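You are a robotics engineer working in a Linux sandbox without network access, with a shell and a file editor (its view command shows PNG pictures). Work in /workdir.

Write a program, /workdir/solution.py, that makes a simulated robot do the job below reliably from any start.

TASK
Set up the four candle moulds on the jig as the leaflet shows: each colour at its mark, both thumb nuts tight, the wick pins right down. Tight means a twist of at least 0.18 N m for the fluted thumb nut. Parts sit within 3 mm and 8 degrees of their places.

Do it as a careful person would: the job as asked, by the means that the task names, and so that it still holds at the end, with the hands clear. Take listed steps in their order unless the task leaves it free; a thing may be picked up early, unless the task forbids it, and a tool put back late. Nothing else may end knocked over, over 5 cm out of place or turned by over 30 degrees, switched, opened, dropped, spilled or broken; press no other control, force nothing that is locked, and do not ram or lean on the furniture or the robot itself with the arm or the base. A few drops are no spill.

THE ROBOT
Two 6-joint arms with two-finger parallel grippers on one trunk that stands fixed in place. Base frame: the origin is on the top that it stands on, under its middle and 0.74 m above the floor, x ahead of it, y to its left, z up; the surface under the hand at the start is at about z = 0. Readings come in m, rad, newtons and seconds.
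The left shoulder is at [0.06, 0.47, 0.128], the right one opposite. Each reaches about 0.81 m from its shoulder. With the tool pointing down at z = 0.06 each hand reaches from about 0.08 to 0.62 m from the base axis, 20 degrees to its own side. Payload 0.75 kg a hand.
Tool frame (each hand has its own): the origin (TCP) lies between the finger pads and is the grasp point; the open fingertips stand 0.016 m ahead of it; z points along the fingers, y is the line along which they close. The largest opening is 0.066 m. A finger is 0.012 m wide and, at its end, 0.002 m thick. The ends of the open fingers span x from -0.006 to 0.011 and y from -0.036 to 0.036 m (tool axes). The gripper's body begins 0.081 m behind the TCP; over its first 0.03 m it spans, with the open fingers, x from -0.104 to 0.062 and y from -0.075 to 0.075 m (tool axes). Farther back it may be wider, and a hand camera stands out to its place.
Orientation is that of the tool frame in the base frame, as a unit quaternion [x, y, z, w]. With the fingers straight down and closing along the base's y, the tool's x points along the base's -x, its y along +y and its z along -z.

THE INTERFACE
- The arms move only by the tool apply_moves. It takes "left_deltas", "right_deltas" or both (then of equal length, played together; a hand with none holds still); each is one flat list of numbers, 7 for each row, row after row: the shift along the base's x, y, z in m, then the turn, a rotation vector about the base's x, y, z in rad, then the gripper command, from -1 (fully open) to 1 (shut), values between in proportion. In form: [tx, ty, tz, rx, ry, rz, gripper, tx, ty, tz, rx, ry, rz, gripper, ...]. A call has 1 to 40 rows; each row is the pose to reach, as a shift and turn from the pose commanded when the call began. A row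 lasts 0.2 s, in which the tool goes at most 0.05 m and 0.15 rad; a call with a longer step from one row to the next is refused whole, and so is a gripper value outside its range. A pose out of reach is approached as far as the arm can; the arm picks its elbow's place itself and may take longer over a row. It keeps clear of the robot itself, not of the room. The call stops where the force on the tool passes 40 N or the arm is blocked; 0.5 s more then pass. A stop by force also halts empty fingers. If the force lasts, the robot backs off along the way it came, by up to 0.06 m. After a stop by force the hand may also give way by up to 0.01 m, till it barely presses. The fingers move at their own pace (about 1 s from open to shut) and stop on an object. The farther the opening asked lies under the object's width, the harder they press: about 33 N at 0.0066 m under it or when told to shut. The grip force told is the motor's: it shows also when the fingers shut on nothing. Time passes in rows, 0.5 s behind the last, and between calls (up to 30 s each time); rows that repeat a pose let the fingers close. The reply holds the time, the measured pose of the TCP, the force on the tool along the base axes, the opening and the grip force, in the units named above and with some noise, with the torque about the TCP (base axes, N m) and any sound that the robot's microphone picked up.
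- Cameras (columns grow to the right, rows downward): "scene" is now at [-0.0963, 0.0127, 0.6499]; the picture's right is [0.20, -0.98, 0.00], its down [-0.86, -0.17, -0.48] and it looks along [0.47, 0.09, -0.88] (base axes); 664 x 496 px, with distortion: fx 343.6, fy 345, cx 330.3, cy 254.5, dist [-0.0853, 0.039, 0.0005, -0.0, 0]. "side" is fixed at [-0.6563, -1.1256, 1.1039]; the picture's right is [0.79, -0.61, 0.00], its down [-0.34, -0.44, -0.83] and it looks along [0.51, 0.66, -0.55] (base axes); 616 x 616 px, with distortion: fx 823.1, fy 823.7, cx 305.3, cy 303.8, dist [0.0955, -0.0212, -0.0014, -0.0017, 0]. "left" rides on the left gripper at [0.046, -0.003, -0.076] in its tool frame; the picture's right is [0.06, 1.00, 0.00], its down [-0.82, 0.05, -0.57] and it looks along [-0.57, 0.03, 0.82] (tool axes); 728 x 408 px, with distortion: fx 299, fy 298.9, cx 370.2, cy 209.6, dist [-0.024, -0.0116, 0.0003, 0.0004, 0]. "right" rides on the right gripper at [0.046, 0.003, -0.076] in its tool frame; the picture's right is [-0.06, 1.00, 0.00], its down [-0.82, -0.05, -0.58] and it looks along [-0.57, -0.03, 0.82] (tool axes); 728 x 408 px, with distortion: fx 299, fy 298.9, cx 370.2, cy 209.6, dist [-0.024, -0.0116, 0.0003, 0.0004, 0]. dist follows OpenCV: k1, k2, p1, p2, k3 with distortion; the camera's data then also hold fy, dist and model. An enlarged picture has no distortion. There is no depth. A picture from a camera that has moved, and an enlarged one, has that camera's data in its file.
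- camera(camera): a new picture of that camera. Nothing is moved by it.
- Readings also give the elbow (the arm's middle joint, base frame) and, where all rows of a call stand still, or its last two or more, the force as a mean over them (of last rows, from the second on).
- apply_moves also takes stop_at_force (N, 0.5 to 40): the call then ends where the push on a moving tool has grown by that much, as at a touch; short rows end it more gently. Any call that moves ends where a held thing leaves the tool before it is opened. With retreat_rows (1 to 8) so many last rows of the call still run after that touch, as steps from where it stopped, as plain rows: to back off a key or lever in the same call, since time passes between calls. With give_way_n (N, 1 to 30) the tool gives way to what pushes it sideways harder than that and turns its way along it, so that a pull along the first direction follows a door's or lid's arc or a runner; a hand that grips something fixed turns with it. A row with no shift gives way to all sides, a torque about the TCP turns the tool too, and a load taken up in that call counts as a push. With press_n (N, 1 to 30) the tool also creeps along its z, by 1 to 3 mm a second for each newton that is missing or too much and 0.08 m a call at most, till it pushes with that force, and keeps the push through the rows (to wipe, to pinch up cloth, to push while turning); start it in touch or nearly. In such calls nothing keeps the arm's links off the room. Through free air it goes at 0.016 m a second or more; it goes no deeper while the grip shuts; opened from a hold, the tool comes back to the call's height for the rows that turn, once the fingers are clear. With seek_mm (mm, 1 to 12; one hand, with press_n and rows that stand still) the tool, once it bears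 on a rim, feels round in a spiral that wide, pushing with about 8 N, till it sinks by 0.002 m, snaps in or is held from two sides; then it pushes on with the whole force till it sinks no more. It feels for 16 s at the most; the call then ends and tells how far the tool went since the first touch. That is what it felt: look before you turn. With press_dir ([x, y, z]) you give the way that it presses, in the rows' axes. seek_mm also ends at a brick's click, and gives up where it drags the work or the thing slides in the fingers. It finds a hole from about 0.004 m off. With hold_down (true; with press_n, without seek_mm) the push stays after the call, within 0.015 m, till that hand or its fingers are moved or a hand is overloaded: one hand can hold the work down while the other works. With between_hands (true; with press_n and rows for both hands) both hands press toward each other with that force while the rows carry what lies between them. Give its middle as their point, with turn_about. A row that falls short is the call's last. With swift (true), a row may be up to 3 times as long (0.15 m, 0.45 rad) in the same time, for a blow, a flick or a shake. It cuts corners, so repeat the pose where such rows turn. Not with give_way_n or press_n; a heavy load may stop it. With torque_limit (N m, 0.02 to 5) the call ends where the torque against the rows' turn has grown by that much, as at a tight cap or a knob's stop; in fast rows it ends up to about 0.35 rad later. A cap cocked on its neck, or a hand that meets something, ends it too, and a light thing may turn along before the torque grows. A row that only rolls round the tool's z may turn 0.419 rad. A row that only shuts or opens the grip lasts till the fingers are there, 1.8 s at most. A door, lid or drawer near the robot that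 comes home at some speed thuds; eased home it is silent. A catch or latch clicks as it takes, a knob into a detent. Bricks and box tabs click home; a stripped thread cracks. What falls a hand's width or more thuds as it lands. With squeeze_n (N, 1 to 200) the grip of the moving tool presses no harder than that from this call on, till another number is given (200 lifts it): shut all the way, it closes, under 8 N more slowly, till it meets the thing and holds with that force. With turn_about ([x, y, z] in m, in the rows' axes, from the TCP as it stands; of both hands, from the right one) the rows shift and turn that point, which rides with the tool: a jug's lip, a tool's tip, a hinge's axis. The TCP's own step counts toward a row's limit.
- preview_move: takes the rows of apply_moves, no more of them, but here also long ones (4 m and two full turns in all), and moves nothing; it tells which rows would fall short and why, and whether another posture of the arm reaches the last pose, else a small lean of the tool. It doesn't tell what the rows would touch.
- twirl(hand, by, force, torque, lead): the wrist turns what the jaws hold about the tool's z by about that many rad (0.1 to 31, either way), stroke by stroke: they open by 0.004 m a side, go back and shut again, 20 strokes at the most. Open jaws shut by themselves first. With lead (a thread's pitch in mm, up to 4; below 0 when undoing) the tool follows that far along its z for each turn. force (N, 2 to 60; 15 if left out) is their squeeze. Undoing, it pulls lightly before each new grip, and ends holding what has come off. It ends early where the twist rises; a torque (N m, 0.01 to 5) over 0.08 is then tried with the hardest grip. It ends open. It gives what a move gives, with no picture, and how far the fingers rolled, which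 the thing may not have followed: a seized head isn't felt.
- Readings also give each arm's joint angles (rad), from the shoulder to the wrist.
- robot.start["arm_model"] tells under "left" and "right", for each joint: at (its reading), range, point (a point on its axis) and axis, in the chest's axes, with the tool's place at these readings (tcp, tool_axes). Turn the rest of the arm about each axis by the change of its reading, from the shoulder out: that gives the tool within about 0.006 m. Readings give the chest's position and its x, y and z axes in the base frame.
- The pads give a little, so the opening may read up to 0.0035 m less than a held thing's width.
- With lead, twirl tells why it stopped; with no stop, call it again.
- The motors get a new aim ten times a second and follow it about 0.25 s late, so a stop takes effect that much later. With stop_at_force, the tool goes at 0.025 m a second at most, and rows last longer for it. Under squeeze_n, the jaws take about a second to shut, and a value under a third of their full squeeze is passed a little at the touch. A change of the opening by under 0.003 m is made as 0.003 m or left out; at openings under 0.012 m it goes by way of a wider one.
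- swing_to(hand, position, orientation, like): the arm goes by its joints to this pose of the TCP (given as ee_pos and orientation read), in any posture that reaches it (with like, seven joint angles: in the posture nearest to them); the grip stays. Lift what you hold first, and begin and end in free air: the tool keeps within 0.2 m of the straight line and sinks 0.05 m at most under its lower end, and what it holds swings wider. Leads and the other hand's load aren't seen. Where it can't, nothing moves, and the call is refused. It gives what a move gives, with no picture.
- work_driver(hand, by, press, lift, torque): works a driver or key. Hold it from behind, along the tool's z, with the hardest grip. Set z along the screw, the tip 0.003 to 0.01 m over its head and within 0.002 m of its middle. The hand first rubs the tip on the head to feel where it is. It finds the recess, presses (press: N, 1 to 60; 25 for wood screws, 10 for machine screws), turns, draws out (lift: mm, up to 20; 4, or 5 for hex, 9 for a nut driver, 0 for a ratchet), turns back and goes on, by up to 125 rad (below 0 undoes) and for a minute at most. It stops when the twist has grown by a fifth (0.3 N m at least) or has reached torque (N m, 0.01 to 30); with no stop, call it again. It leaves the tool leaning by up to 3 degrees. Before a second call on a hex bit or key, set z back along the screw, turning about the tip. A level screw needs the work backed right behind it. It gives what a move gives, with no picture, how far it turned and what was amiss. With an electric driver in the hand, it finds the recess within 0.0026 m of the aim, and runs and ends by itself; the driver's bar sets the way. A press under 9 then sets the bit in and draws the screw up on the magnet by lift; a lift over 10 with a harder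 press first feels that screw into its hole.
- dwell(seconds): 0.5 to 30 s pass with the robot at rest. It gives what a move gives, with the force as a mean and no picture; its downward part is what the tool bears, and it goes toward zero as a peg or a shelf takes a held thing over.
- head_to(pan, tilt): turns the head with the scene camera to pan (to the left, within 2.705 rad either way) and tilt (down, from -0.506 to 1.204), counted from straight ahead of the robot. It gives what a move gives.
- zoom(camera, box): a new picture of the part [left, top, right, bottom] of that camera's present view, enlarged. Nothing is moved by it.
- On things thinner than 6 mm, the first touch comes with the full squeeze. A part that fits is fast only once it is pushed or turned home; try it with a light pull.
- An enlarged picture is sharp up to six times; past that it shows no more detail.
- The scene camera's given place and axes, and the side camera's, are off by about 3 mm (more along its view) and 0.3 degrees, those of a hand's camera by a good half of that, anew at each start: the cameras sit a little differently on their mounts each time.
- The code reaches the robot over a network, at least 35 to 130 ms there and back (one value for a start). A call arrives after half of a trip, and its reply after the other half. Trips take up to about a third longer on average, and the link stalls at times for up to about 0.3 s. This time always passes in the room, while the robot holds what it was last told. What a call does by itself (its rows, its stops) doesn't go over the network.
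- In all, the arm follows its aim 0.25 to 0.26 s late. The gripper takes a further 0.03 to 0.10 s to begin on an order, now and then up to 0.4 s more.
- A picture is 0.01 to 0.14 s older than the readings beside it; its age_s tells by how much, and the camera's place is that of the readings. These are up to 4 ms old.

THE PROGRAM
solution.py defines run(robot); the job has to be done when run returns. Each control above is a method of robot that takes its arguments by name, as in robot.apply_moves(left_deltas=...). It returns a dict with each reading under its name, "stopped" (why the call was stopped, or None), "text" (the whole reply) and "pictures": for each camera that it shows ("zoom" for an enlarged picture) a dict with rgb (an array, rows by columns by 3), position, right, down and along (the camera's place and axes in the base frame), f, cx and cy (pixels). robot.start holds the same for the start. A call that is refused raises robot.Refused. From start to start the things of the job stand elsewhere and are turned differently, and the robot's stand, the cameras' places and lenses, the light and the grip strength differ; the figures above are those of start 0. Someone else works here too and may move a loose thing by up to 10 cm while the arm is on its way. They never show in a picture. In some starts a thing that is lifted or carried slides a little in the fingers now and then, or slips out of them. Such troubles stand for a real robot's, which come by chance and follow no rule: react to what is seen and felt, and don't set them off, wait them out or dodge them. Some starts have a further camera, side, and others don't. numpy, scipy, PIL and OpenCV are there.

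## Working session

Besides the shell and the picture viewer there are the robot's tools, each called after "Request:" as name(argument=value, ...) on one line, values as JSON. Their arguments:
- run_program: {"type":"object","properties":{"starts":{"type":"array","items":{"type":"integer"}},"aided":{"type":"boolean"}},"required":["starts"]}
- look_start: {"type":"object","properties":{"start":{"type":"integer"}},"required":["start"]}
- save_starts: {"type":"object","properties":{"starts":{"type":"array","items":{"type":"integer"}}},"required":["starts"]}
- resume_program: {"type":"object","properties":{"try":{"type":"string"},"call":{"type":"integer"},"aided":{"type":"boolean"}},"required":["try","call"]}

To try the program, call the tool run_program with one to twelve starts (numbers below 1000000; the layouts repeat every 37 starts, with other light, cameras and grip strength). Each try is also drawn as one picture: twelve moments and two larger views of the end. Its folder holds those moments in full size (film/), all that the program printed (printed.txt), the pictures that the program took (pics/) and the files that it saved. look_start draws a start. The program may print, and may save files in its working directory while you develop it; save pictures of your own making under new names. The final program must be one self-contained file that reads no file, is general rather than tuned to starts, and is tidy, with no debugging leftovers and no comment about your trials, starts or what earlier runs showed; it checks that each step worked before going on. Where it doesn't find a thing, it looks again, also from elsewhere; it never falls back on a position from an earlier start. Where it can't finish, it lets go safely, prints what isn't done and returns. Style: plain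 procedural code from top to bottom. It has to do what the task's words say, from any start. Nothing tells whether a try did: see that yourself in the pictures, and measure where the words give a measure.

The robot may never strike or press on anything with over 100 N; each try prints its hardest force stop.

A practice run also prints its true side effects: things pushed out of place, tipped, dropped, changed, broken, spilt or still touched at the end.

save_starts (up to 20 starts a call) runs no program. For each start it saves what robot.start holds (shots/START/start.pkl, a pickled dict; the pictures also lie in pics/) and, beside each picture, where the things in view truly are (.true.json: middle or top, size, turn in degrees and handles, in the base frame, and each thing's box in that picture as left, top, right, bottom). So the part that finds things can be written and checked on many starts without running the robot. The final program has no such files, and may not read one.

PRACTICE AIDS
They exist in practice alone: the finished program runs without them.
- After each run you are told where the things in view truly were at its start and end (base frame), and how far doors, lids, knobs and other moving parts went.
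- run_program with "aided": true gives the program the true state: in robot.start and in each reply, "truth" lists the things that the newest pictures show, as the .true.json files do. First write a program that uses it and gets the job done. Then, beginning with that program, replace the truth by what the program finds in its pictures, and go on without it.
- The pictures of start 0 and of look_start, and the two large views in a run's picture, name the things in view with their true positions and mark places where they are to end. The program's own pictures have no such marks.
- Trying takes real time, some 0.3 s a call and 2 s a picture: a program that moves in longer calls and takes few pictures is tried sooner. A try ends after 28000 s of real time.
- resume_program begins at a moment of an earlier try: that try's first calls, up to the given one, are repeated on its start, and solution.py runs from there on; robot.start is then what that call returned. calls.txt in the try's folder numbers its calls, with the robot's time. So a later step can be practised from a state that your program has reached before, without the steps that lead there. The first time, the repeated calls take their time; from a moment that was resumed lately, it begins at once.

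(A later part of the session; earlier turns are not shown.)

```bash
cd /workdir; cat src/d_fit.py src/e_arm.py
```

```text
# ---------------------------------------------------------------- pictures and model fitting

def make_view(picture, pose=None):
    """A picture with its lens and its camera's pose, which is the one read unless another is given."""
    u, _, vt = np.linalg.svd(np.c_[picture["right"], picture["down"], picture["along"]])
    read = make_pose(picture["position"], u @ vt)
    return {"rgb": np.asarray(picture["rgb"], np.float32), "read": read, "pose": read if pose is None else pose,
            "f": np.array([picture["f"], picture.get("fy", picture["f"])]),
            "centre": np.array([picture["cx"], picture["cy"]]),
            "dist": np.array(picture.get("dist", np.zeros(5)), float), "cache": {}}


def project(view, points):
    """Pixels of points of the base frame; those behind the camera land far outside the picture."""
    local = carry(inverse(view["pose"]), points)
    xy = local[..., :2] / np.maximum(local[..., 2:], 1e-4)
    x, y = xy[..., 0], xy[..., 1]
    r2 = np.minimum(x * x + y * y, 3.0)
    k1, k2, p1, p2 = view["dist"][:4]
    s = 1 + k1 * r2 + k2 * r2 * r2
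    bent = np.stack([x * s + 2 * p1 * x * y + p2 * (r2 + 2 * x * x), y * s + p1 * (r2 + 2 * y * y) + 2 * p2 * x * y], -1)
    return bent * view["f"] + view["centre"]


def onto_level(view, pixels, z):
    """Where the rays through these pixels meet the level z."""
    K = np.array([[view["f"][0], 0, view["centre"][0]], [0, view["f"][1], view["centre"][1]], [0, 0, 1]])
    xy = cv2.undistortPoints(np.array(pixels, float).reshape(-1, 1, 2), K, view["dist"])[:, 0]
    rays = np.c_[xy, np.ones(len(xy))] @ view["pose"][:3, :3].T
    eye = view["pose"][:3, 3]
    return eye + rays * (z - eye[2]) / np.minimum(rays[:, 2:], -1e-3)


def in_frame(view, pixels, margin=3):
    size = np.array(view["rgb"].shape[1::-1])
    return ((pixels > margin) & (pixels < size - 1 - margin)).all(-1)


def span_inside(planes, points, rays):
    """The stretch of each ray (0 at its point, 1 at the eye) that lies inside a convex body."""
    rate = rays @ planes[:, :3].T
    t = (planes[:, 3] - points @ planes[:, :3].T) / np.where(np.abs(rate) < 1e-12, 1e-12, rate)
    return np.where(rate < -1e-12, t, -9).max(1), np.where(rate >= -1e-12, t, 9).min(1)


def unhidden(eye, points, bodies):
    """Which points the eye sees past the bodies, each a (model, pose)."""
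    seen = np.ones(len(points), bool)
    for model, pose in bodies:
        back = inverse(pose)
        for planes, hole in model["solids"]:
            index = np.flatnonzero(seen)
            local = carry(back, points[index])
            rays = carry(back, eye) - local
            first, last = span_inside(planes, local, rays)
            first, last = np.maximum(first, 0), np.minimum(last, 1)
            blocked = last > first
            if hole is not None and blocked.any():
                into, out = span_inside(hole, local, rays)
                blocked &= (into > first) | (out < last)
            seen[index[blocked]] = False
    return seen


def outline(model, pose, eye):
    """Points and tangents of a model's edges in the base frame, with its cylinders' outlines as the eye sees them."""
    points, tangents = [model["points"]], [model["tangents"]]
    local = carry(inverse(pose), eye)
    for x, y, r, z0, z1 in model["barrels"]:
        toward = np.arctan2(local[1] - y, local[0] - x)
        spread = np.arccos(min(1, r / max(1e-6, np.hypot(local[0] - x, local[1] - y))))
        count = max(2, int((z1 - z0) / (2.17 * MM)))
        z = z0 + (z1 - z0) * (np.arange(count) + 0.75) / (count + 0.5)
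        for a in (toward - spread, toward + spread):
            points.append(np.c_[np.full(count, x + r * np.cos(a)), np.full(count, y + r * np.sin(a)), z])
            tangents.append(np.tile([0, 0, 1.0], (count, 1)))
    return carry(pose, np.vstack(points)), np.vstack(tangents) @ pose[:3, :3].T


def edges_in_view(view, bodies, others=()):
    """The visible edge points of the bodies: in space, in pixels, their normals in the picture, and their indices."""
    eye = view["pose"][:3, 3]
    parts = [outline(model, pose, eye) for model, pose in bodies]
    points, tangents = np.vstack([p[0] for p in parts]), np.vstack([p[1] for p in parts])
    index = np.flatnonzero(in_frame(view, project(view, points)))
    index = index[unhidden(eye, points[index], list(bodies) + list(others))]
    points = points[index]
    pixels = project(view, points)
    along = project(view, points + 1e-4 * tangents[index]) - pixels
    along /= length(along)[:, None] + 1e-12
    return points, pixels, np.c_[-along[:, 1], along[:, 0]], index


def smoothed(view, sigma):
    if sigma not in view["cache"]:
        view["cache"][sigma] = cv2.GaussianBlur(40 * np.log(view["rgb"] + 40), (0, 0), sigma)
    return view["cache"][sigma]


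def sample(image, pixels):
    return cv2.remap(image, pixels.astype(np.float32), None, cv2.INTER_LINEAR, borderMode=cv2.BORDER_REPLICATE)


def edge_peaks(view, pixels, normals, reach):
    """Across each edge point, the places (px) and the strengths of the colour steps within reach."""
    offsets = np.arange(-np.ceil(reach) - 2, np.ceil(reach) + 2.5)
    across = pixels[:, None] + offsets[None, :, None] * normals[:, None]
    along = np.c_[normals[:, 1], -normals[:, 0]][:, None]
    profile = sum(sample(smoothed(view, 0.8), across + k * along) for k in (-2, -1, 0, 1, 2)) / 5
    step = length(profile[:, 2:] - profile[:, :-2]) / 2
    a, b, c = step[:, :-2], step[:, 1:-1], step[:, 2:]
    peak = (b >= a) & (b > c)
    place = offsets[2:-2] + np.where(peak, 0.5 * (a - c) / np.minimum(a - 2 * b + c, -1e-6), 0)
    return place, np.where(peak, b * b / (b * b + 1.2 ** 2), 0)


def pixel_rates(view, points, normals, pivot):
    """How far each edge point moves along its normal (px) for each shift of its body and turn about the pivot."""
    here = project(view, points)
    rate = np.stack([((project(view, points + 1e-5 * e) - here) * normals).sum(1) for e in np.eye(3)], 1) / 1e-5
    return np.c_[rate, np.cross(points - pivot, rate)]


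def fit_edges(views, bodies, spread, others=(), pivot=None, reaches=(8, 4, 2), expected=None):
    """Moves the bodies as one until their edges lie on the pictures' edges.

    spread gives how far they may be off (shift, then turn about the pivot) from where they are, or from where the
    motion expected puts them. Returns the motion, the share of edge points that found an edge, and the covariance.
    """
    pivot = bodies[0][1][:3, 3] if pivot is None else pivot
    prior = np.diag(1 / np.square(spread)) if np.ndim(spread) == 1 else np.linalg.inv(spread)
    anchor = make_pose(pivot) if expected is None else expected @ make_pose(pivot)
    motion, share, weight = np.eye(4), 0.0, prior
    for reach in reaches:
        moved = [(model, motion @ pose) for model, pose in bodies]
        found = [edges_in_view(view, moved, others) for view in views]
        found = [(view,) + f for view, f in zip(views, found) if len(f[0]) > 3]
        if not found:
            return motion, 0.0, np.linalg.inv(prior)
        centre = carry(motion, pivot)
        J = np.vstack([pixel_rates(view, points, normals, centre) for view, points, _, normals, _ in found])
        peaks = [edge_peaks(view, pixels, normals, reach) for view, _, pixels, normals, _ in found]
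        place, strength = np.vstack([p[0] for p in peaks]), np.vstack([p[1] for p in peaks])
        off, x = gap(motion @ make_pose(pivot), anchor), np.zeros(6)
        for width in np.geomspace(reach / 2, max(0.6, reach / 5), 6):
            fit = strength * np.exp(-0.5 * np.square((place - (J @ x)[:, None]) / width))
            w = fit.sum(1) / (fit.sum(1) + 0.25) / max(1.0, width) ** 2 / 4
            aim = (fit * place).sum(1) / (fit.sum(1) + 1e-9)
            weight = J.T @ (J * w[:, None]) + prior
            x = np.linalg.solve(weight, J.T @ (w * aim) - prior @ off)
        share = np.mean(((np.abs(place - (J @ x)[:, None]) < 1.2) * strength).max(1) > 0.25)
        motion = nudged(motion, x, centre)
    return motion, share, np.linalg.inv(weight)


def edge_energy(view, sigma):
    """For each pixel, its colour gradient as a doubled-angle vector that saturates at clear edges."""
    if ("energy", sigma) not in view["cache"]:
        image = smoothed(view, sigma)
        gx, gy = cv2.Sobel(image, -1, 1, 0, scale=sigma / 8), cv2.Sobel(image, -1, 0, 1, scale=sigma / 8)
        xx, yy, xy = (gx * gx).sum(2), (gy * gy).sum(2), (gx * gy).sum(2)
        view["cache"]["energy", sigma] = np.dstack([xx - yy, 2 * xy]) / (xx + yy + 2.5 ** 2)[..., None]
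    return view["cache"]["energy", sigma]


def best_shift(view, pixels, normals, reach, sigma):
    """The shift in the picture (px, up to reach) that lays these edge points best on edges, and how well."""
    energy = np.pad(edge_energy(view, sigma), ((reach, reach), (reach, reach), (0, 0)))
    doubled = np.c_[normals[:, 0] ** 2 - normals[:, 1] ** 2, 2 * normals[:, 0] * normals[:, 1]].astype(np.float32)
    stride, size = max(1, int(sigma)), 2 * reach + 1
    score = np.zeros(energy[:size:stride, :size:stride, 0].shape, np.float32)
    for (u, v), d in zip(np.rint(pixels).astype(int), doubled):
        score += np.maximum(energy[v:v + size:stride, u:u + size:stride] @ d, 0)
    row, column = np.unravel_index(score.argmax(), score.shape)
    return np.array([column, row]) * stride - reach, score.max() / max(len(pixels), 20)


# ---------------------------------------------------------------- the arms

HANDS = ("left", "right")
SHOULDER = {"left": np.array([0.06, 0.47, 0.128]), "right": np.array([0.06, -0.47, 0.128])}
SIGNS = {"left": np.array([-1, 1, 1, -1, 1, -1]), "right": np.ones(6)}
UPPER_ARM, FOREARM, WRIST_TO_TCP, BEND = 0.30594, 0.300, 0.1997, 0.1974
LOWEST = np.array([-2.6, -1.7, 0.62, -2.6, 0.3, -2.98])
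HIGHEST = np.array([2.6, 1.15, 2.9, 2.6, 2.15, 2.98])
SAG_AND_FRICTION = np.array([[0, 3.0], [-22.8, 17.6], [-5.6, 8.5], [0, 3.5], [0, 4.6], [0, 3.0]]) * 1e-3
SCATTER = np.array([2, 2.8, 4, 2, 3.3, 2.5]) * 1e-3
FULL_OPEN = 66 * MM
LOCAL_DOUBT = np.r_[[1.2 * MM] * 3, [0.25 * DEG] * 3]
ERROR_DOUBT = np.r_[[0.03] * 6, [5 * MM] * 3, [0.015] * 3, [0.7 * MM] * 3, [0.003] * 3, 0.05, 0.05, 0.1, 0.1, LOCAL_DOUBT]

cell = {}
arms = {}


class Trouble(Exception):
    """A step has gone wrong and has to be begun again."""


def attitude(heading, tilt=0.0, cant=0.0):
    """Fingers down, the hand camera looking toward the heading, the fingertips swung that way by the tilt and aside by the cant."""
    return rot_z(heading) @ rot_of([cant, 0, 0]) @ rot_y(-tilt) @ np.diag([-1.0, 1, -1])


def forward(hand, q):
    """The tool's pose at these joint angles, and its Jacobian."""
    waist = rot_z(q[0])
    forearm = waist @ rot_y(q[1] + q[2])
    rolled = forearm @ rot_z(q[3])
    R = rolled @ rot_y(q[4]) @ rot_z(q[5])
    elbow = SHOULDER[hand] + waist @ rot_y(q[1] + BEND)[:, 2] * UPPER_ARM
    wrist = elbow + forearm[:, 2] * FOREARM
    p = wrist + R[:, 2] * WRIST_TO_TCP
    axes = np.array([[0, 0, 1.0], waist[:, 1], waist[:, 1], forearm[:, 2], rolled[:, 1], R[:, 2]])
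    hinges = np.array([SHOULDER[hand], SHOULDER[hand], elbow, wrist, wrist, wrist])
    return make_pose(p, R), np.vstack([np.cross(axes, p - hinges).T, axes.T])


def backward(hand, T, roll=0.0):
    """The joint angles for a pose, with the wrist's roll nearest to the one given; out of reach the arm is straight."""
    w = T[:3, 3] - T[:3, 2] * WRIST_TO_TCP - SHOULDER[hand]
    waist = np.arctan2(w[1], w[0])
    bend = np.arccos(np.clip((w @ w - UPPER_ARM ** 2 - FOREARM ** 2) / (2 * UPPER_ARM * FOREARM), -1, 1))
    raised = np.arctan2(length(w[:2]), w[2]) - np.arctan2(FOREARM * np.sin(bend), UPPER_ARM + FOREARM * np.cos(bend))
    M = (rot_z(waist) @ rot_y(raised + bend)).T @ T[:3, :3]
    return np.array([waist, raised - BEND, bend + BEND, np.arctan2(M[1, 2], M[0, 2]), np.arccos(np.clip(M[2, 2], -1, 1)),
                     roll + wrap(np.arctan2(M[2, 1], -M[2, 0]) - roll)])


def margin_of(q):
    return min((q - LOWEST).min(), (HIGHEST - q).min())


def about(offset):
    """Takes a shift and turn about one point to the same motion about a point that lies offset from it."""
    M = np.eye(6)
    M[:3, 3:] = np.cross(offset, np.eye(3))
    return M


def error_basis(hand, q):
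    """How the true tool pose follows from joint offsets, the arm's mount, the tool's mount, sag and a local rest."""
    T, J = forward(hand, q)
    out = length((T[:3, 3] - 0.15 * T[:3, 2] - SHOULDER[hand])[:2])
    sag = np.c_[J[:, 1] * (out - 0.45), J[:, 2] * (np.sin(q[1] + q[2]) - 1), J[:, 3] * J[2, 3], J[:, 4] * J[2, 4]]
    return np.hstack([J, about(T[:3, 3] - SHOULDER[hand]), np.kron(np.eye(2), T[:3, :3]), sag, np.eye(6)])


def tool_pose(hand, q=None):
    """Where the tool truly is at these joint readings, as far as the pictures have told."""
    q, error = arms[hand]["q"] if q is None else q, arms[hand]["error"]
    return nudged(forward(hand, q + error[:6])[0], error_basis(hand, q)[:, 6:] @ error[6:])


def joints_for(hand, T, roll=0.0):
    """The joint readings at which the tool truly has this pose."""
    error = arms[hand]["error"]
    q = backward(hand, T, roll)
    for _ in range(2):
        q = backward(hand, nudged(T, -error_basis(hand, q)[:, 6:] @ error[6:]), roll) - error[:6]
    return q


def take_readings(reply):
    for hand, arm in arms.items():
        q = np.array(reply[hand + "_joint angles"])[[0, 1, 3, 4, 5, 6]] * SIGNS[hand]
        T, J = forward(hand, q)
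        read = make_pose(reply[hand + "_ee_pos"], Rotation.from_quat(reply[hand + "_orientation"]).as_matrix())
        weighed = J.T / np.square([0.1 * MM] * 3 + [0.0007] * 3)
        arm["q"] = q + np.linalg.solve(weighed @ J + np.eye(6) / 0.0006 ** 2, weighed @ gap(read, T))
        arm["width"], arm["squeeze"] = reply[hand + "_width"], reply[hand + "_grip_force"]
    return reply


def set_up_arms(start):
    for hand in HANDS:
        arms[hand] = {"error": np.zeros(len(ERROR_DOUBT)), "doubt": np.diag(ERROR_DOUBT ** 2), "opening": FULL_OPEN,
                      "lag": np.zeros((6, 2)), "lag doubt": np.array([np.diag([0.7, 0.4]) * s * s for s in SCATTER]),
                      "holds": None, "in step": False, "knows jig": False}
    take_readings(start)
    for hand, arm in arms.items():
        arm["command"], arm["looked at"] = arm["q"].copy(), arm["q"].copy()
        arm["eye"] = inverse(forward(hand, arm["q"])[0]) @ make_view(start["pictures"][hand])["read"]


def lag_at(hand, q):
    """For each joint, how far its command must be ahead for the weight, and for friction either way."""
    out = UPPER_ARM * np.sin(q[1] + BEND) + FOREARM * np.sin(q[1] + q[2])
    return SAG_AND_FRICTION + arms[hand]["lag"] + np.outer(np.eye(6)[1], [-0.056, 0.038]) * (out - 0.45)


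def lose_command(hand):
    """After a call that ends where it likes, the command is taken to lie where the arm has come to rest."""
    arms[hand]["command"], arms[hand]["in step"] = arms[hand]["q"].copy(), False


def regain_command(hand):
    """In free air, an absolute move to about where the tool is makes its commanded pose known again."""
    arm = arms[hand]
    command = np.clip(arm["q"] + lag_at(hand, arm["q"]) @ [1, 0], LOWEST, HIGHEST)
    T, like = forward(hand, command)[0], np.insert(arm["q"] * SIGNS[hand], 2, 0)
    try:
        take_readings(cell["robot"].swing_to(hand=hand, position=T[:3, 3].tolist(), like=like.tolist(),
                                             orientation=Rotation.from_matrix(T[:3, :3]).as_quat().tolist()))
        arm["command"], arm["in step"] = command, True
    except cell["robot"].Refused:
        pass


def send(hand, commands, **options):
    """Plays joint commands, in as many rows and calls as they need."""
    arm, rows, last = arms[hand], [], arms[hand]["command"]
    for command in commands:
        step = gap(forward(hand, command)[0], forward(hand, last)[0])
        count = max(length(step[:3]) / 0.044, length(step[3:]) / 0.13, np.abs(command - last).max() / 0.13)
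        rows += list(np.linspace(last, command, int(count) + 2)[1:])
        last = command
    grip = float(np.clip(1 - 2 * arm["opening"] / FULL_OPEN, -1, 1))
    while rows:
        count = 40 if np.abs(np.array(rows[:40]) - arm["command"]).sum(1).max() < 2.8 else 16
        part, rows = rows[:count], rows[count:]
        start = forward(hand, arm["command"])[0]
        deltas = [float(v) for q in part for v in np.r_[gap(forward(hand, q)[0], start), grip]]
        reply = take_readings(cell["robot"].apply_moves(**{hand + "_deltas": deltas}, **options))
        arm["command"] = part[-1]
        if reply["stopped"]:
            lose_command(hand)
            raise Trouble(f"the {hand} arm was stopped: {reply['stopped']}")


def drive(hand, path, free=True):
    """Leads the joints through these readings; each command is ahead by what weight and friction hold back.

    Moves through free air teach how much that is.
    """
    arm, commands = arms[hand], []
    last, way, run = arm["q"], np.zeros(6), np.zeros(6)
    for q in path:
        moves = np.abs(q - last) > np.where(way * (q - last) > 0, 0, 0.001)
        turned = moves & (np.sign(q - last) != way)
        run = np.where(turned, 0, run) + moves * np.abs(q - last)
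        way, last = np.where(moves, np.sign(q - last), way), np.where(moves, q, last)
        commands.append(last + (lag_at(hand, last) * np.c_[np.ones(6), way]).sum(1))
    send(hand, commands)
    if free and arm["in step"]:
        for j in np.flatnonzero(run > 0.006):
            H, P = np.array([1, way[j]]), arm["lag doubt"][j] + np.diag([0.02, 0.004]) * SCATTER[j] ** 2
            gain = P @ H / (H @ P @ H + SCATTER[j] ** 2)
            arm["lag"][j] += gain * np.clip(last[j] - arm["q"][j], -3 * SCATTER[j], 3 * SCATTER[j])
            arm["lag doubt"][j] = P - np.outer(gain, H @ P)


def relax(hand):
    """Takes the push off the tool where it stands."""
    drive(hand, [arms[hand]["q"]], free=False)


def set_fingers(hand, opening, **options):
    relax(hand)
    arms[hand]["opening"] = float(np.clip(opening, 0, FULL_OPEN))
    send(hand, [arms[hand]["command"]], **options)


def glide(hand, goal, step=0.02, free=True):
    """Moves the tool along a straight line, by about step metres a row."""
    start, path = tool_pose(hand), [arms[hand]["q"]]
    way = gap(goal, start)
    for s in np.linspace(0, 1, int(max(length(way[:3]) / step, length(way[3:]) / 0.12)) + 2)[1:]:
        path.append(joints_for(hand, nudged(start, s * way), path[-1][5]))
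    if margin_of(path[-1]) < -0.06:
        raise Trouble(f"the {hand} arm does not reach that far")
    drive(hand, path[1:], free=free)


def eased(hand, T, roll=0.0):
    """The joints for a pose in passing; where the arm does not reach it, the tool leans outward until it does."""
    out = T[:3, 3] - SHOULDER[hand]
    axis = np.array([out[1], -out[0], 0]) / length(out[:2])
    for lean in np.arange(0, 60, 2) * DEG:
        q = joints_for(hand, nudged(T, np.r_[0, 0, 0, lean * axis]), roll)
        if q[2] > LOWEST[2] and q[4] < HIGHEST[4]:
            break
    return q


def along_line(hand, start, end, roll):
    """The joints along a straight way on which the tool does not turn."""
    way = end[:3, 3] - start[:3, 3]
    return [eased(hand, shifted(start, s * way), roll) for s in np.linspace(0, 1, int(length(way) / 0.03) + 2)]


def raised(T, height):
    return shifted(T, [0, 0, max(height - T[2, 3], 0)])


def roomy(T):
    """The pose moved away from tall things until the hand can turn freely."""
    tall = np.vstack([cell.get("big things", np.zeros((0, 3))), [[0.02, 0, 1], [0, 0.02, 1], [0, -0.02, 1]]])
    tall = tall[tall[:, 2] > 0.2, :2]
    for _ in range(3):
        away = T[:2, 3] - tall[length(T[:2, 3] - tall).argmin()]
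        T = shifted(T, np.r_[away * max(0.145 / length(away) - 1, 0), 0])
    return T


def way_out(hand, T, roll, height):
    """The joints along the way from a pose straight up to a height, and on to where the hand can turn."""
    top = raised(T, height)
    return along_line(hand, T, top, roll) + along_line(hand, top, roomy(top), roll)[1:]


def travel(hand, goal, height):
    """Takes the tool up to a height, across, and down to the goal."""
    up = way_out(hand, tool_pose(hand), arms[hand]["q"][5], height)
    if not arms[hand]["in step"]:
        drive(hand, up[1:])
        regain_command(hand)
        up = up[-1:] * 2
    down = way_out(hand, goal, joints_for(hand, goal)[5], height)[::-1]
    across = np.linspace(up[-1], down[0], int(np.abs(down[0] - up[-1]).max() / 0.1) + 2)[1:-1]
    across = [eased(hand, roomy(raised(tool_pose(hand, q), height)), q[5]) for q in across]
    drive(hand, up[1:] + up[-1:] + across + down[:1] + down)


def park(hand):
    """Takes the hand out to its own side, clear of the work and of the head camera's view."""
    goal = make_pose(SHOULDER[hand] + [0.21, 0, 0.172], attitude(0))
    if length(tool_pose(hand)[:3, 3] - goal[:3, 3]) > 0.04:
        travel(hand, goal, 0.2)
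```

```bash
cd /workdir; cat src/f_hand.py src/g_find.py src/h_survey.py
```

```text
# ---------------------------------------------------------------- the hands and their cameras

TIP = 16 * MM


def add_hull(model, points):
    planes = np.unique(np.round(ConvexHull(np.array(points) * MM).equations, 6), axis=0)
    model["solids"].append((planes * [1, 1, 1, -1], None))
    model["corners"] += [np.array(p) * MM for p in points if p[2] < 0]


@functools.cache
def hand_model(opening):
    """The gripper in the tool frame (opening in mm): its bulk, and the edges of the fingers that its camera sees."""
    model, half = dict(new_model(), corners=[]), opening / 2
    for s in (-1, 1):
        add_line(model, (8.2, s * (half + 2.6), 15.9), (15.6, s * (half + 17.3), -20))
        add_line(model, (8.2, s * (half + 0.1), 15.9), (-1.5, s * (half + 0.1), 15.9))
        add_line(model, (-1.5, s * (half + 0.1), 15.9), (-19, s * (half + 4.8), -35))
        add_hull(model, [(x, s * (half + y), z) for xs, ys, z in (
            ((-4, 9), (-0.4, 3), 16.5), ((-14, 17), (2, 19), -20), ((-27, 28), (4, 28), -54), ((-25, 25), (2, 28), -81))
            for x in xs for y in ys])
    for xs, ys, zs in (((-27, 23), (-76, 76), (-112, -80)), ((20, 60), (-11, 11), (-98, -79)),
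                       ((-112, -58), (-23, 23), (-145, -92)), ((-60, 30), (-30, 30), (-230, -108))):
        add_hull(model, [(x, y, z) for x in xs for y in ys for z in zs])
    return model


def hand_body(hand, pose=None):
    return hand_model(round(arms[hand]["width"] / MM)), tool_pose(hand) if pose is None else pose


def snap(hand):
    """A picture of the hand's camera, placed by what is known of the arm."""
    view = make_view(cell["robot"].camera(camera=hand)["pictures"][hand])
    view["pose"] = tool_pose(hand) @ arms[hand]["eye"]
    return view


def find_fingers(hand, views):
    """Finds how the camera sits on the hand, from where it sees the open fingers."""
    fingers, eye = dict(hand_model(66), solids=[]), arms[hand]["eye"]
    brightest = np.max([view["rgb"].max(2) for view in views], 0)
    view = dict(views[0], pose=eye, cache={}, rgb=np.repeat(np.clip(brightest, 30, 160)[..., None], 3, 2))
    motion, share, _ = fit_edges([view], [(fingers, np.eye(4))], [2 * MM] * 3 + [0.003] * 3, pivot=eye[:3, 3],
                                 reaches=(24, 16, 8, 4, 2))
    if share > 0.6:
        arms[hand]["eye"] = inverse(motion) @ eye
    return share > 0.6


def arm_doubt(hand):
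    """The covariance of the tool's pose; what was learnt locally fades as the arm moves on."""
    arm = arms[hand]
    keep = np.exp(-length((arm["q"] - arm["looked at"]) * [1, 1, 1, 0.5, 0.5, 0.3]) / 0.4 - 0.02)
    scale = np.r_[np.ones(len(ERROR_DOUBT) - 6), [keep] * 6]
    arm["doubt"] = arm["doubt"] * np.outer(scale, scale) + np.diag(ERROR_DOUBT ** 2 * (1 - scale ** 2))
    arm["error"], arm["looked at"] = arm["error"] * scale, arm["q"].copy()
    B = error_basis(hand, arm["q"])
    return B @ arm["doubt"] @ B.T


def learn_pose(hand, motion, prior, cov):
    """Takes in a fit that had to move the room by this motion: in truth the tool is off by its inverse."""
    arm, B = arms[hand], error_basis(hand, arms[hand]["q"])
    before = tool_pose(hand)
    gain = arm["doubt"] @ B.T @ np.linalg.inv(prior)
    step = gain @ gap(inverse(motion) @ before, before)
    arm["error"] = arm["error"] + step
    arm["doubt"] = arm["doubt"] - gain @ (prior - cov) @ gain.T
    arm["error"][-6:] += gap(nudged(before, B @ step), tool_pose(hand))


def turned_onto(view, bodies, others, reach, rolls):
    """The motion about the camera that lays the bodies' edges best on the picture's, by search."""
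    eye, axes, best = view["pose"][:3, 3], view["pose"][:3, :3], (-1, np.eye(4))
    for roll in rolls:
        motion = nudged(np.eye(4), np.r_[0, 0, 0, roll * axes[:, 2]], eye)
        _, pixels, normals, _ = edges_in_view(view, [(model, motion @ pose) for model, pose in bodies], others)
        if len(pixels) > 20:
            shift, score = best_shift(view, pixels, normals, reach, 2.0)
            a, b = (axes @ np.r_[(pixels.mean(0) + s - view["centre"]) / view["f"], 1] for s in (0, shift))
            if score > best[0]:
                best = score, nudged(motion, np.r_[0, 0, 0, np.cross(a / length(a), b / length(b))], eye)
    return best[1]


def take_bearings(hand, view, bodies, others):
    """Corrects what is known of the arm from things of known place in its picture; tells how well they fitted."""
    prior, tool = arm_doubt(hand), tool_pose(hand)
    view["pose"] = tool @ arms[hand]["eye"]
    others = others + [hand_body(hand)]
    rough = np.sqrt(np.trace(prior[3:, 3:])) > 1.5 * DEG
    best = (0, None, None)
    for reach in (44,) if rough else (0, 20):
        guess = turned_onto(view, bodies, others, reach, np.arange(-6, 7, 2) * DEG * rough if rough else [0]) if reach else np.eye(4)
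        motion, share, cov = fit_edges([view], [(model, guess @ pose) for model, pose in bodies], prior, others, tool[:3, 3],
                                       (16, 12, 8, 6, 4, 2, 2) if rough else (8, 6, 4, 2, 2), inverse(guess))
        best = max(best, (share, motion @ guess, cov), key=lambda fit: fit[0])
        if share > 0.6:
            break
    if best[0] > 0.45:
        learn_pose(hand, best[1], prior, best[2])
        view["pose"] = tool_pose(hand) @ arms[hand]["eye"]
    return best[0]


# ---------------------------------------------------------------- finding things in a picture

JIG = jig_model()
HUE = {"bar": "steel", "nut": "brass", "pin": "black"}
SPAN = {"seal": 54 * MM, "tube": 48 * MM, "cap": 48 * MM, "bar": 26 * MM, "nut": 30 * MM, "pin": 18 * MM, "jig": 90 * MM}


def ramp(x, zero, one):
    return np.clip((x - zero) / (one - zero), 0, 1)


def wood_of(view):
    """The table's colour in a picture (logarithms), which all other colours are measured from."""
    c = np.log(view["rgb"][::4, ::4].reshape(-1, 3) + 12)
    red, blue = c[:, 0] - c[:, 1], c[:, 2] - c[:, 1]
    wooden = (red > 0) & (red < 0.3) & (blue < -0.13) & (blue > -0.6) & (c[:, 1] > 4.6)
    return np.median(c[wooden], 0) if wooden.sum() > 100 else np.log([222, 200, 156])


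def likeness(view, hue):
    """For each pixel, how well it has one of the kit's colours (0 to 1)."""
    if "tint" not in view["cache"]:
        c = np.log(cv2.GaussianBlur(view["rgb"], (0, 0), 0.8) + 12) - np.float32(view.setdefault("wood", wood_of(view)))
        view["cache"]["tint"] = c[..., 0] - c[..., 1], c[..., 2] - c[..., 1], c.mean(2)
    red, blue, light = view["cache"]["tint"]
    if hue == "pink":
        return ramp(blue, 0.05, 0.15) * ramp(red, -0.01, 0.05) * ramp(blue - 1.2 * red, 0.3, 0.18) * ramp(light, -1.5, -1.1)
    if hue == "purple":
        return ramp(blue - 1.2 * red, 0.1, 0.22) * ramp(red, -0.01, 0.05) * ramp(light, -1.5, -1.1)
    if hue == "teal":
        return ramp(red, -0.11, -0.18) * ramp(blue, -0.08, 0.02)
    if hue == "deep teal":
        return ramp(red, -0.25, -0.45) * ramp(blue, -0.15, 0.0)
    if hue == "yellow":
        return ramp(-blue - 2 * red, 0.03, 0.15) * ramp(blue, -0.03, -0.1)
    if hue == "brass":
        return ramp(blue, -0.3, -0.5) * ramp(red, 0.1, 0.2)
    if hue == "steel":
        return ramp(blue, 0.04, 0.14) * ramp(np.abs(red + 0.42 * blue), 0.14, 0.08) * ramp(light, -1.4, -1.1)
    if hue == "black":
        return ramp(light, -0.6, -0.9) * ramp(blue, -0.25, -0.1) * ramp(np.abs(red), 0.3, 0.2)
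    return ramp(np.abs(red - 0.02), 0.16, 0.1) * ramp(blue, 0.17, 0.12) * ramp(blue, -0.4, -0.3)


def level_map(view, image, centre, radius, z, cell_size):
    """An image laid on the level z around a centre, and the place of each of its cells."""
    steps = np.arange(-radius, radius + cell_size / 2, cell_size)
    grid = np.stack(np.meshgrid(centre[0] + steps, centre[1] + steps, [z], indexing="ij"), -1)[:, :, 0]
    pixels = project(view, grid)
    return sample(image, pixels) * in_frame(view, pixels, 0), grid


def likely_places(view, hue, span, centre, radius, z, count, others):
    """The middles of the best patches of a colour and of a size, leaving out those that the other bodies make."""
    flat, grid = level_map(view, likeness(view, hue), centre, radius + span, z, 3 * MM)
    eye = view["pose"][:3, 3]
    behind = eye + (grid[flat > 0.1] - eye) * (eye[2] + 2 * MM) / (eye[2] - z)
    flat[flat > 0.1] *= unhidden(eye, behind, others)
    size = span / (3 * MM)
    contrast = cv2.GaussianBlur(flat, (0, 0), 0.4 * size) - 0.8 * cv2.GaussianBlur(flat, (0, 0), 0.9 * size)
    peaks = (contrast >= cv2.dilate(contrast, np.ones((int(size / 2) | 1,) * 2))) & (contrast > 0.03)
    peaks &= length(grid[..., :2] - centre[:2]) < radius
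    return grid[peaks][np.argsort(-contrast[peaks])[:count]]


def patch_of(view, point, radius, grain=MM):
    """The part of a picture around a point, resampled so that a pixel there is about one grain."""
    scale = carry(inverse(view["pose"]), point)[2] / view["f"][0] / grain
    half = int(radius / grain)
    offset = half - scale * project(view, point)
    source = view["rgb"] if scale > 0.6 else cv2.blur(view["rgb"], (int(1 / scale + 0.5),) * 2)
    rgb = cv2.warpAffine(source, np.c_[np.eye(2) * scale, offset], (2 * half + 1,) * 2, borderMode=cv2.BORDER_REPLICATE)
    return dict(view, rgb=rgb, f=view["f"] * scale, centre=view["centre"] * scale + offset, cache={},
                wood=view.setdefault("wood", wood_of(view)))


def covered(view, bodies, stride=2):
    """Which pixels of a picture the bodies cover."""
    height, width = view["rgb"].shape[:2]
    pixels = np.stack(np.meshgrid(np.arange(0, width, stride), np.arange(0, height, stride)), -1)
    hidden = ~unhidden(view["pose"][:3, 3], onto_level(view, pixels, -2 * MM), bodies).reshape(pixels.shape[:2])
    return cv2.warpAffine(hidden.astype(np.float32), np.eye(2, 3) * stride, (width, height), borderMode=cv2.BORDER_REPLICATE)


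def colour_stencil(view, model, pose, free=1.0):
    """Weights that are positive on a body's image and negative on a seam around it."""
    inside = covered(view, [(model, pose)])
    seam = (cv2.dilate(inside, np.ones((11, 11))) - cv2.dilate(inside, np.ones((3, 3)))) * free
    return inside * free / max((inside * free).sum(), 0.4 * inside.sum(), 1) - 0.6 * seam / max(seam.sum(), 1)


def slid_onto(patch, hue, model, pose, z, reach):
    """The body shifted over the level z to where its colour and its edges match best, and how well they do."""
    _, pixels, normals, _ = edges_in_view(patch, [(model, pose)])
    stencil = np.zeros(patch["rgb"].shape, np.float32)
    stencil[..., 0] = colour_stencil(patch, model, pose)
    doubled = np.c_[normals[:, 0] ** 2 - normals[:, 1] ** 2, 2 * normals[:, 0] * normals[:, 1]]
    np.add.at(stencil[..., 1:], tuple(np.rint(pixels[:, ::-1]).astype(int).T), 1.5 * doubled / max(len(pixels), 20))
    image = np.dstack([likeness(patch, hue), edge_energy(patch, 1.3)]).astype(np.float32)
    score = cv2.matchTemplate(image, stencil[reach:-reach, reach:-reach], cv2.TM_CCORR)
    shift = np.array(np.unravel_index(score.argmax(), score.shape))[::-1] - reach
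    middle = np.array(patch["rgb"].shape[:2]) // 2
    a, b = onto_level(patch, [middle, middle + shift], z)
    return score.max(), shifted(pose, b - a)


def middle_of(model, pose):
    return carry(pose, (model["points"].min(0) + model["points"].max(0)) / 2)


def radius_of(model):
    return length(np.ptp(model["points"], axis=0)) / 2


def colour_match(view, hue, model, pose, others):
    """How well a body's image has its colour and its surroundings have not, where other bodies do not hide them."""
    middle, radius = middle_of(model, pose), radius_of(model)
    patch, eye = patch_of(view, middle, radius + 10 * MM, max(MM, radius / 60)), view["pose"][:3, 3]
    nearer = [(m, p) for m, p in others if length(p[:3, 3] - eye) < length(pose[:3, 3] - eye) and m is not JIG]
    return float((likeness(patch, hue) * colour_stencil(patch, model, pose, 1 - covered(patch, nearer, 3))).sum())


def spot(view, kind, hue, model, stances, centre, radius, others=(), loose=(1.5 * MM, 0.5 * DEG), count=6):
    """The places within a radius where a thing may be, in one of the stances, as (score, pose), best first.

    loose tells how far its height and its lean may differ from the stance's.
    """
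    z = np.mean([middle_of(model, stance)[2] for stance in stances])
    grain = max(MM, radius_of(model) / 70)
    guesses, found = [], []
    for place in [np.r_[centre[:2], z], *likely_places(view, hue, SPAN[kind], centre, radius, z, count, others)]:
        reach = int((8 * MM + 0.35 * radius_of(model)) / grain)
        patch = patch_of(view, place, radius_of(model) + (reach + 5) * grain, grain)
        starts = [shifted(stance, (place - middle_of(model, stance)) * [1, 1, 0]) for stance in stances]
        guesses.append(max((slid_onto(patch, hue, model, pose, z, reach) for pose in starts), key=lambda guess: guess[0]))
    for rough, pose in sorted(guesses, key=lambda guess: -guess[0]):
        middle = middle_of(model, pose)
        if rough > 0.35 and len(found) < 5 and all(length(middle_of(model, other) - middle) > 4 * MM for _, other in found):
            coarse = 2.5 * grain * view["f"][0] / length(middle - view["pose"][:3, 3])
            motion, share, _ = fit_edges([view], [(model, pose)], [4 * MM, 4 * MM, loose[0], loose[1], loose[1], 8 * DEG], others,
                                         middle, (max(4, 1.5 * coarse), max(3, coarse), 3, 2, 2))
            found.append((share * max(colour_match(view, hue, model, motion @ pose, others), 0) ** 0.5, motion @ pose))
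    return sorted(found, key=lambda fit: -fit[0])


def period_of(part):
    """The least turn about its axis that leaves a part the same; nothing for a round one."""
    sides = {"bar": 2, "nut": 12, "pin": 0}.get(part["kind"], SIDES.get(part["colour"]))
    return 2 * np.pi / sides if sides else 0.0


def turned_stances(stance, period, step):
    return [make_pose([0, 0, 0], rot_z(yaw)) @ stance for yaw in np.linspace(0, period, max(1, round(period / step)), False)]


def upright_stances(part, z=0.0):
    return turned_stances(make_pose([0, 0, z]), period_of(part), (9 if part["kind"] == "bar" else 15) * DEG)


def lying_stances(part):
    """A tube on its side."""
    return turned_stances(make_pose([0, 0, (BORE[part["colour"]] + 3.3) * MM], rot_y(90 * DEG)), np.pi, 12 * DEG)


def new_part(kind, colour=None):
    return {"kind": kind, "colour": colour, "name": f"{colour} {kind}" if colour else kind, "model": part_model(kind, colour),
            "hue": "deep teal" if colour == "teal" and kind != "tube" else HUE.get(kind, colour), "pose": None, "seat": None, "stopovers": 0}


def spot_part(view, part, stances, centre, radius, others=(), **options):
    return spot(view, part["kind"], part["hue"], part["model"], stances, centre, radius, others, **options)


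def big_things(view, beyond):
    """Points on the leaflet, the box, the tins and the walls: the feet of all that is large and not table."""
    strange = (1 - likeness(view, "wood")) * (1 - likeness(view, "black"))
    flat, grid = level_map(view, strange, np.array([beyond + 0.1, 0.1]), 0.9, 0.0, 4 * MM)
    mask = cv2.morphologyEx((flat > 0.5).astype(np.uint8), cv2.MORPH_CLOSE, np.ones((3, 3)))
    mask = cv2.morphologyEx(mask, cv2.MORPH_OPEN, np.ones((3, 25)))
    mask = cv2.morphologyEx(mask, cv2.MORPH_CLOSE, np.ones((15, 3)))
    mask = cv2.morphologyEx(mask, cv2.MORPH_OPEN, np.ones((17, 25))) * (grid[..., 0] > beyond)
    feet = grid[(np.cumsum(mask, 0) == 1) & (mask > 0)][::2]
    return np.vstack([feet + [0.15 * z, 0, z] for z in np.arange(0.0, 0.26, 0.015)])


# ---------------------------------------------------------------- the survey of the table

SURE, LIKELY = 0.55, 0.42
TABLE_REACH = 0.72

parts = []
places = []


def rack_model():
    model = new_model()
    add_prism(model, 4, (12, 85), 0, RACK_TOP)
    return model


RACK = rack_model()


def head_view(picture):
    view = make_view(picture)
    view["pose"] = view["read"] @ cell.get("head error", np.eye(4))
    return view


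def panorama():
    """The head camera's whole view in three times the detail, put together from nine enlarged pictures."""
    plain = cell["plain"] = head_view(cell["robot"].camera(camera="scene")["pictures"]["scene"])
    height, width = plain["rgb"].shape[:2]
    f, size = 3 * plain["f"][0], (3 * width, 3 * height)
    total, weight = np.zeros(size[::-1] + (3,), np.float32), np.full(size[::-1], 1e-6, np.float32)
    for left in np.linspace(0, 0.64 * width, 3):
        for top in np.linspace(0, 0.64 * height, 3):
            box = [int(left), int(top), int(left + 0.36 * width), int(top + 0.36 * height)]
            tile = head_view(cell["robot"].zoom(camera="scene", box=box)["pictures"]["zoom"])
            scale = f / tile["f"][0]
            warp = np.c_[np.eye(2) * scale, 3 * plain["centre"] - scale * tile["centre"]]
            rows, columns = (np.minimum(np.arange(n), np.arange(n)[::-1]) for n in tile["rgb"].shape[:2])
            fade = cv2.warpAffine(np.minimum.outer(rows, columns).astype(np.float32), warp, size)
            total += cv2.warpAffine(tile["rgb"], warp, size, borderMode=cv2.BORDER_REPLICATE) * fade[..., None]
            weight += fade
    return dict(plain, rgb=total / weight[..., None], f=np.array([f, f]), centre=3 * plain["centre"], dist=np.zeros(5), cache={})


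def close_up(point, radius):
    """An enlarged picture from the head camera of what lies around a point."""
    plain = cell["plain"]
    size = np.array(plain["rgb"].shape[1::-1])
    half = size * np.clip(radius * plain["f"][0] / length(point - plain["pose"][:3, 3]) / size[1], 1 / 12, 0.49)
    middle = np.clip(project(plain, point), half, size - half)
    box = np.r_[middle - half, middle + half].astype(int).tolist()
    return head_view(cell["robot"].zoom(camera="scene", box=box)["pictures"]["zoom"])


def find_jig(view):
    """Finds the jig, and from its standing level on the table how far the head camera is off."""
    stances = [make_pose([0, 0, 0], rot_z(yaw)) for yaw in np.arange(-24, 25, 6) * DEG]
    found = spot(view, "jig", "steel", JIG, stances, np.array([0.28, 0.0]), 0.4, loose=(4 * MM, 0.4 * DEG), count=8)
    if not found or found[0][0] < SURE:
        return False
    seen, along = found[0][1], view["pose"][:3, 2]
    cell["jig"] = make_pose(seen[:3, 3] - along * seen[2, 3] / along[2], rot_z(yaw_of(seen)))
    view["pose"] = cell["plain"]["pose"] = cell["jig"] @ inverse(seen) @ view["pose"]
    cell["head error"] = inverse(view["read"]) @ view["pose"]
    cell["big things"] = big_things(view, cell["jig"][0, 3] + 0.12)
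    return True


def list_the_work():
    """The parts, and their places in the order of the leaflet."""
    for kind in SEAT_Z:
        spots = [(None, y) for y in STUD_Y] if kind in ("bar", "nut") else STATION_Y.items()
        for colour, y in spots:
            part = new_part(kind, None if kind == "pin" else colour)
            name = f"{colour} {kind}" if colour else f"{'left' if y > 0 else 'right'} {kind}"
            pose = cell["jig"] @ make_pose([0, y * MM, SEAT_Z[kind] * MM], rot_z(90 * DEG))
            parts.append(part)
            places.append({"kind": kind, "colour": part["colour"], "name": name, "y": y, "pose": pose, "part": None})


def body_of(part):
    return part["model"], part["pose"]


def fixed_bodies():
    """The jig and what is seated on it."""
    return [(JIG, cell["jig"])] + [body_of(part) for part in parts if part["seat"]]


def loose_parts():
    held = [arm["holds"] for arm in arms.values()]
    return [part for part in parts if not part["seat"] and not any(part is other for other in held)]


def loose_bodies(but=None):
    """The rack and the parts that are known to lie about."""
    rack = [(RACK, cell["rack"])] if "rack" in cell else []
    return rack + [body_of(part) for part in loose_parts() if part["pose"] is not None and part is not but]


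def near(bodies, point, radius):
    return [(model, pose) for model, pose in bodies if length((middle_of(model, pose) - point)[:2]) < radius + radius_of(model)]


def is_taken(part, pose):
    """Whether another part is already known to be there."""
    middle = middle_of(part["model"], pose)
    return any(length(middle_of(*body_of(other)) - middle) < 0.35 * (SPAN[part["kind"]] + SPAN[other["kind"]])
               for other in parts if other is not part and other["pose"] is not None and not other["seat"])


def levelled(part, pose, stance):
    """A pose that was fitted, put back on the stance's height and lean."""
    turned = make_pose([0, 0, 0], rot_z(yaw_of(pose @ inverse(stance)))) @ stance
    return shifted(turned, (middle_of(part["model"], pose) - middle_of(part["model"], turned)) * [1, 1, 0])


def sightings(view, part, centre, radius, others, odd):
    """Where a part may be in a picture, as (score, pose); odd says whether it may also have fallen over."""
    others = near(others, centre, radius + 0.1)
    if part["kind"] == "pin":
        return spot_part(view, part, upright_stances(part, PIN_FOOT * MM), centre, radius, others, loose=(1.5 * MM, 2 * DEG), count=10)
    kinds = [upright_stances(part)] + ([lying_stances(part)] if odd and part["kind"] == "tube" else [])
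    return [(score, levelled(part, pose, stances[0])) for stances in kinds
            for score, pose in spot_part(view, part, stances, centre, radius, others, count=6 if part["colour"] else 10)]


def recognise(view, wanted, centre, radius, others=()):
    """Gives each wanted part the place that matches it best: first the plain cases, then those half hidden or fallen."""
    for part in wanted:
        part["pose"] = None
    for least, odd in ((SURE, False), (LIKELY, True)):
        missing, bodies = [part for part in wanted if part["pose"] is None], list(others) + fixed_bodies() + loose_bodies()
        found = {part["name"]: part for part in missing}
        found = {name: sightings(view, part, centre, radius, bodies, odd) for name, part in found.items()}
        for score, pose, part in sorted([(*fit, part) for part in missing for fit in found[part["name"]]], key=lambda fit: -fit[0]):
            if score > least and part["pose"] is None and not is_taken(part, pose):
                part["pose"] = pose


def find_rack():
    """The rack is under the row of pins."""
    feet = np.array([part["pose"][:2, 3] for part in parts if part["kind"] == "pin" and part["pose"] is not None])
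    if len(feet) > 1 and "rack" not in cell:
        along = np.linalg.svd(feet - feet.mean(0))[2][0]
        cell["rack"] = make_pose([*feet.mean(0), 0], rot_z(np.arctan2(along[0], -along[1])))


def survey():
    """With both hands out of the way, finds all loose parts from the head camera."""
    for hand in HANDS:
        park(hand)
    view = panorama()
    if "jig" not in cell:
        if not find_jig(view):
            return False
        list_the_work()
    recognise(view, loose_parts(), cell["jig"][:3, 3], TABLE_REACH)
    find_rack()
    return True
```

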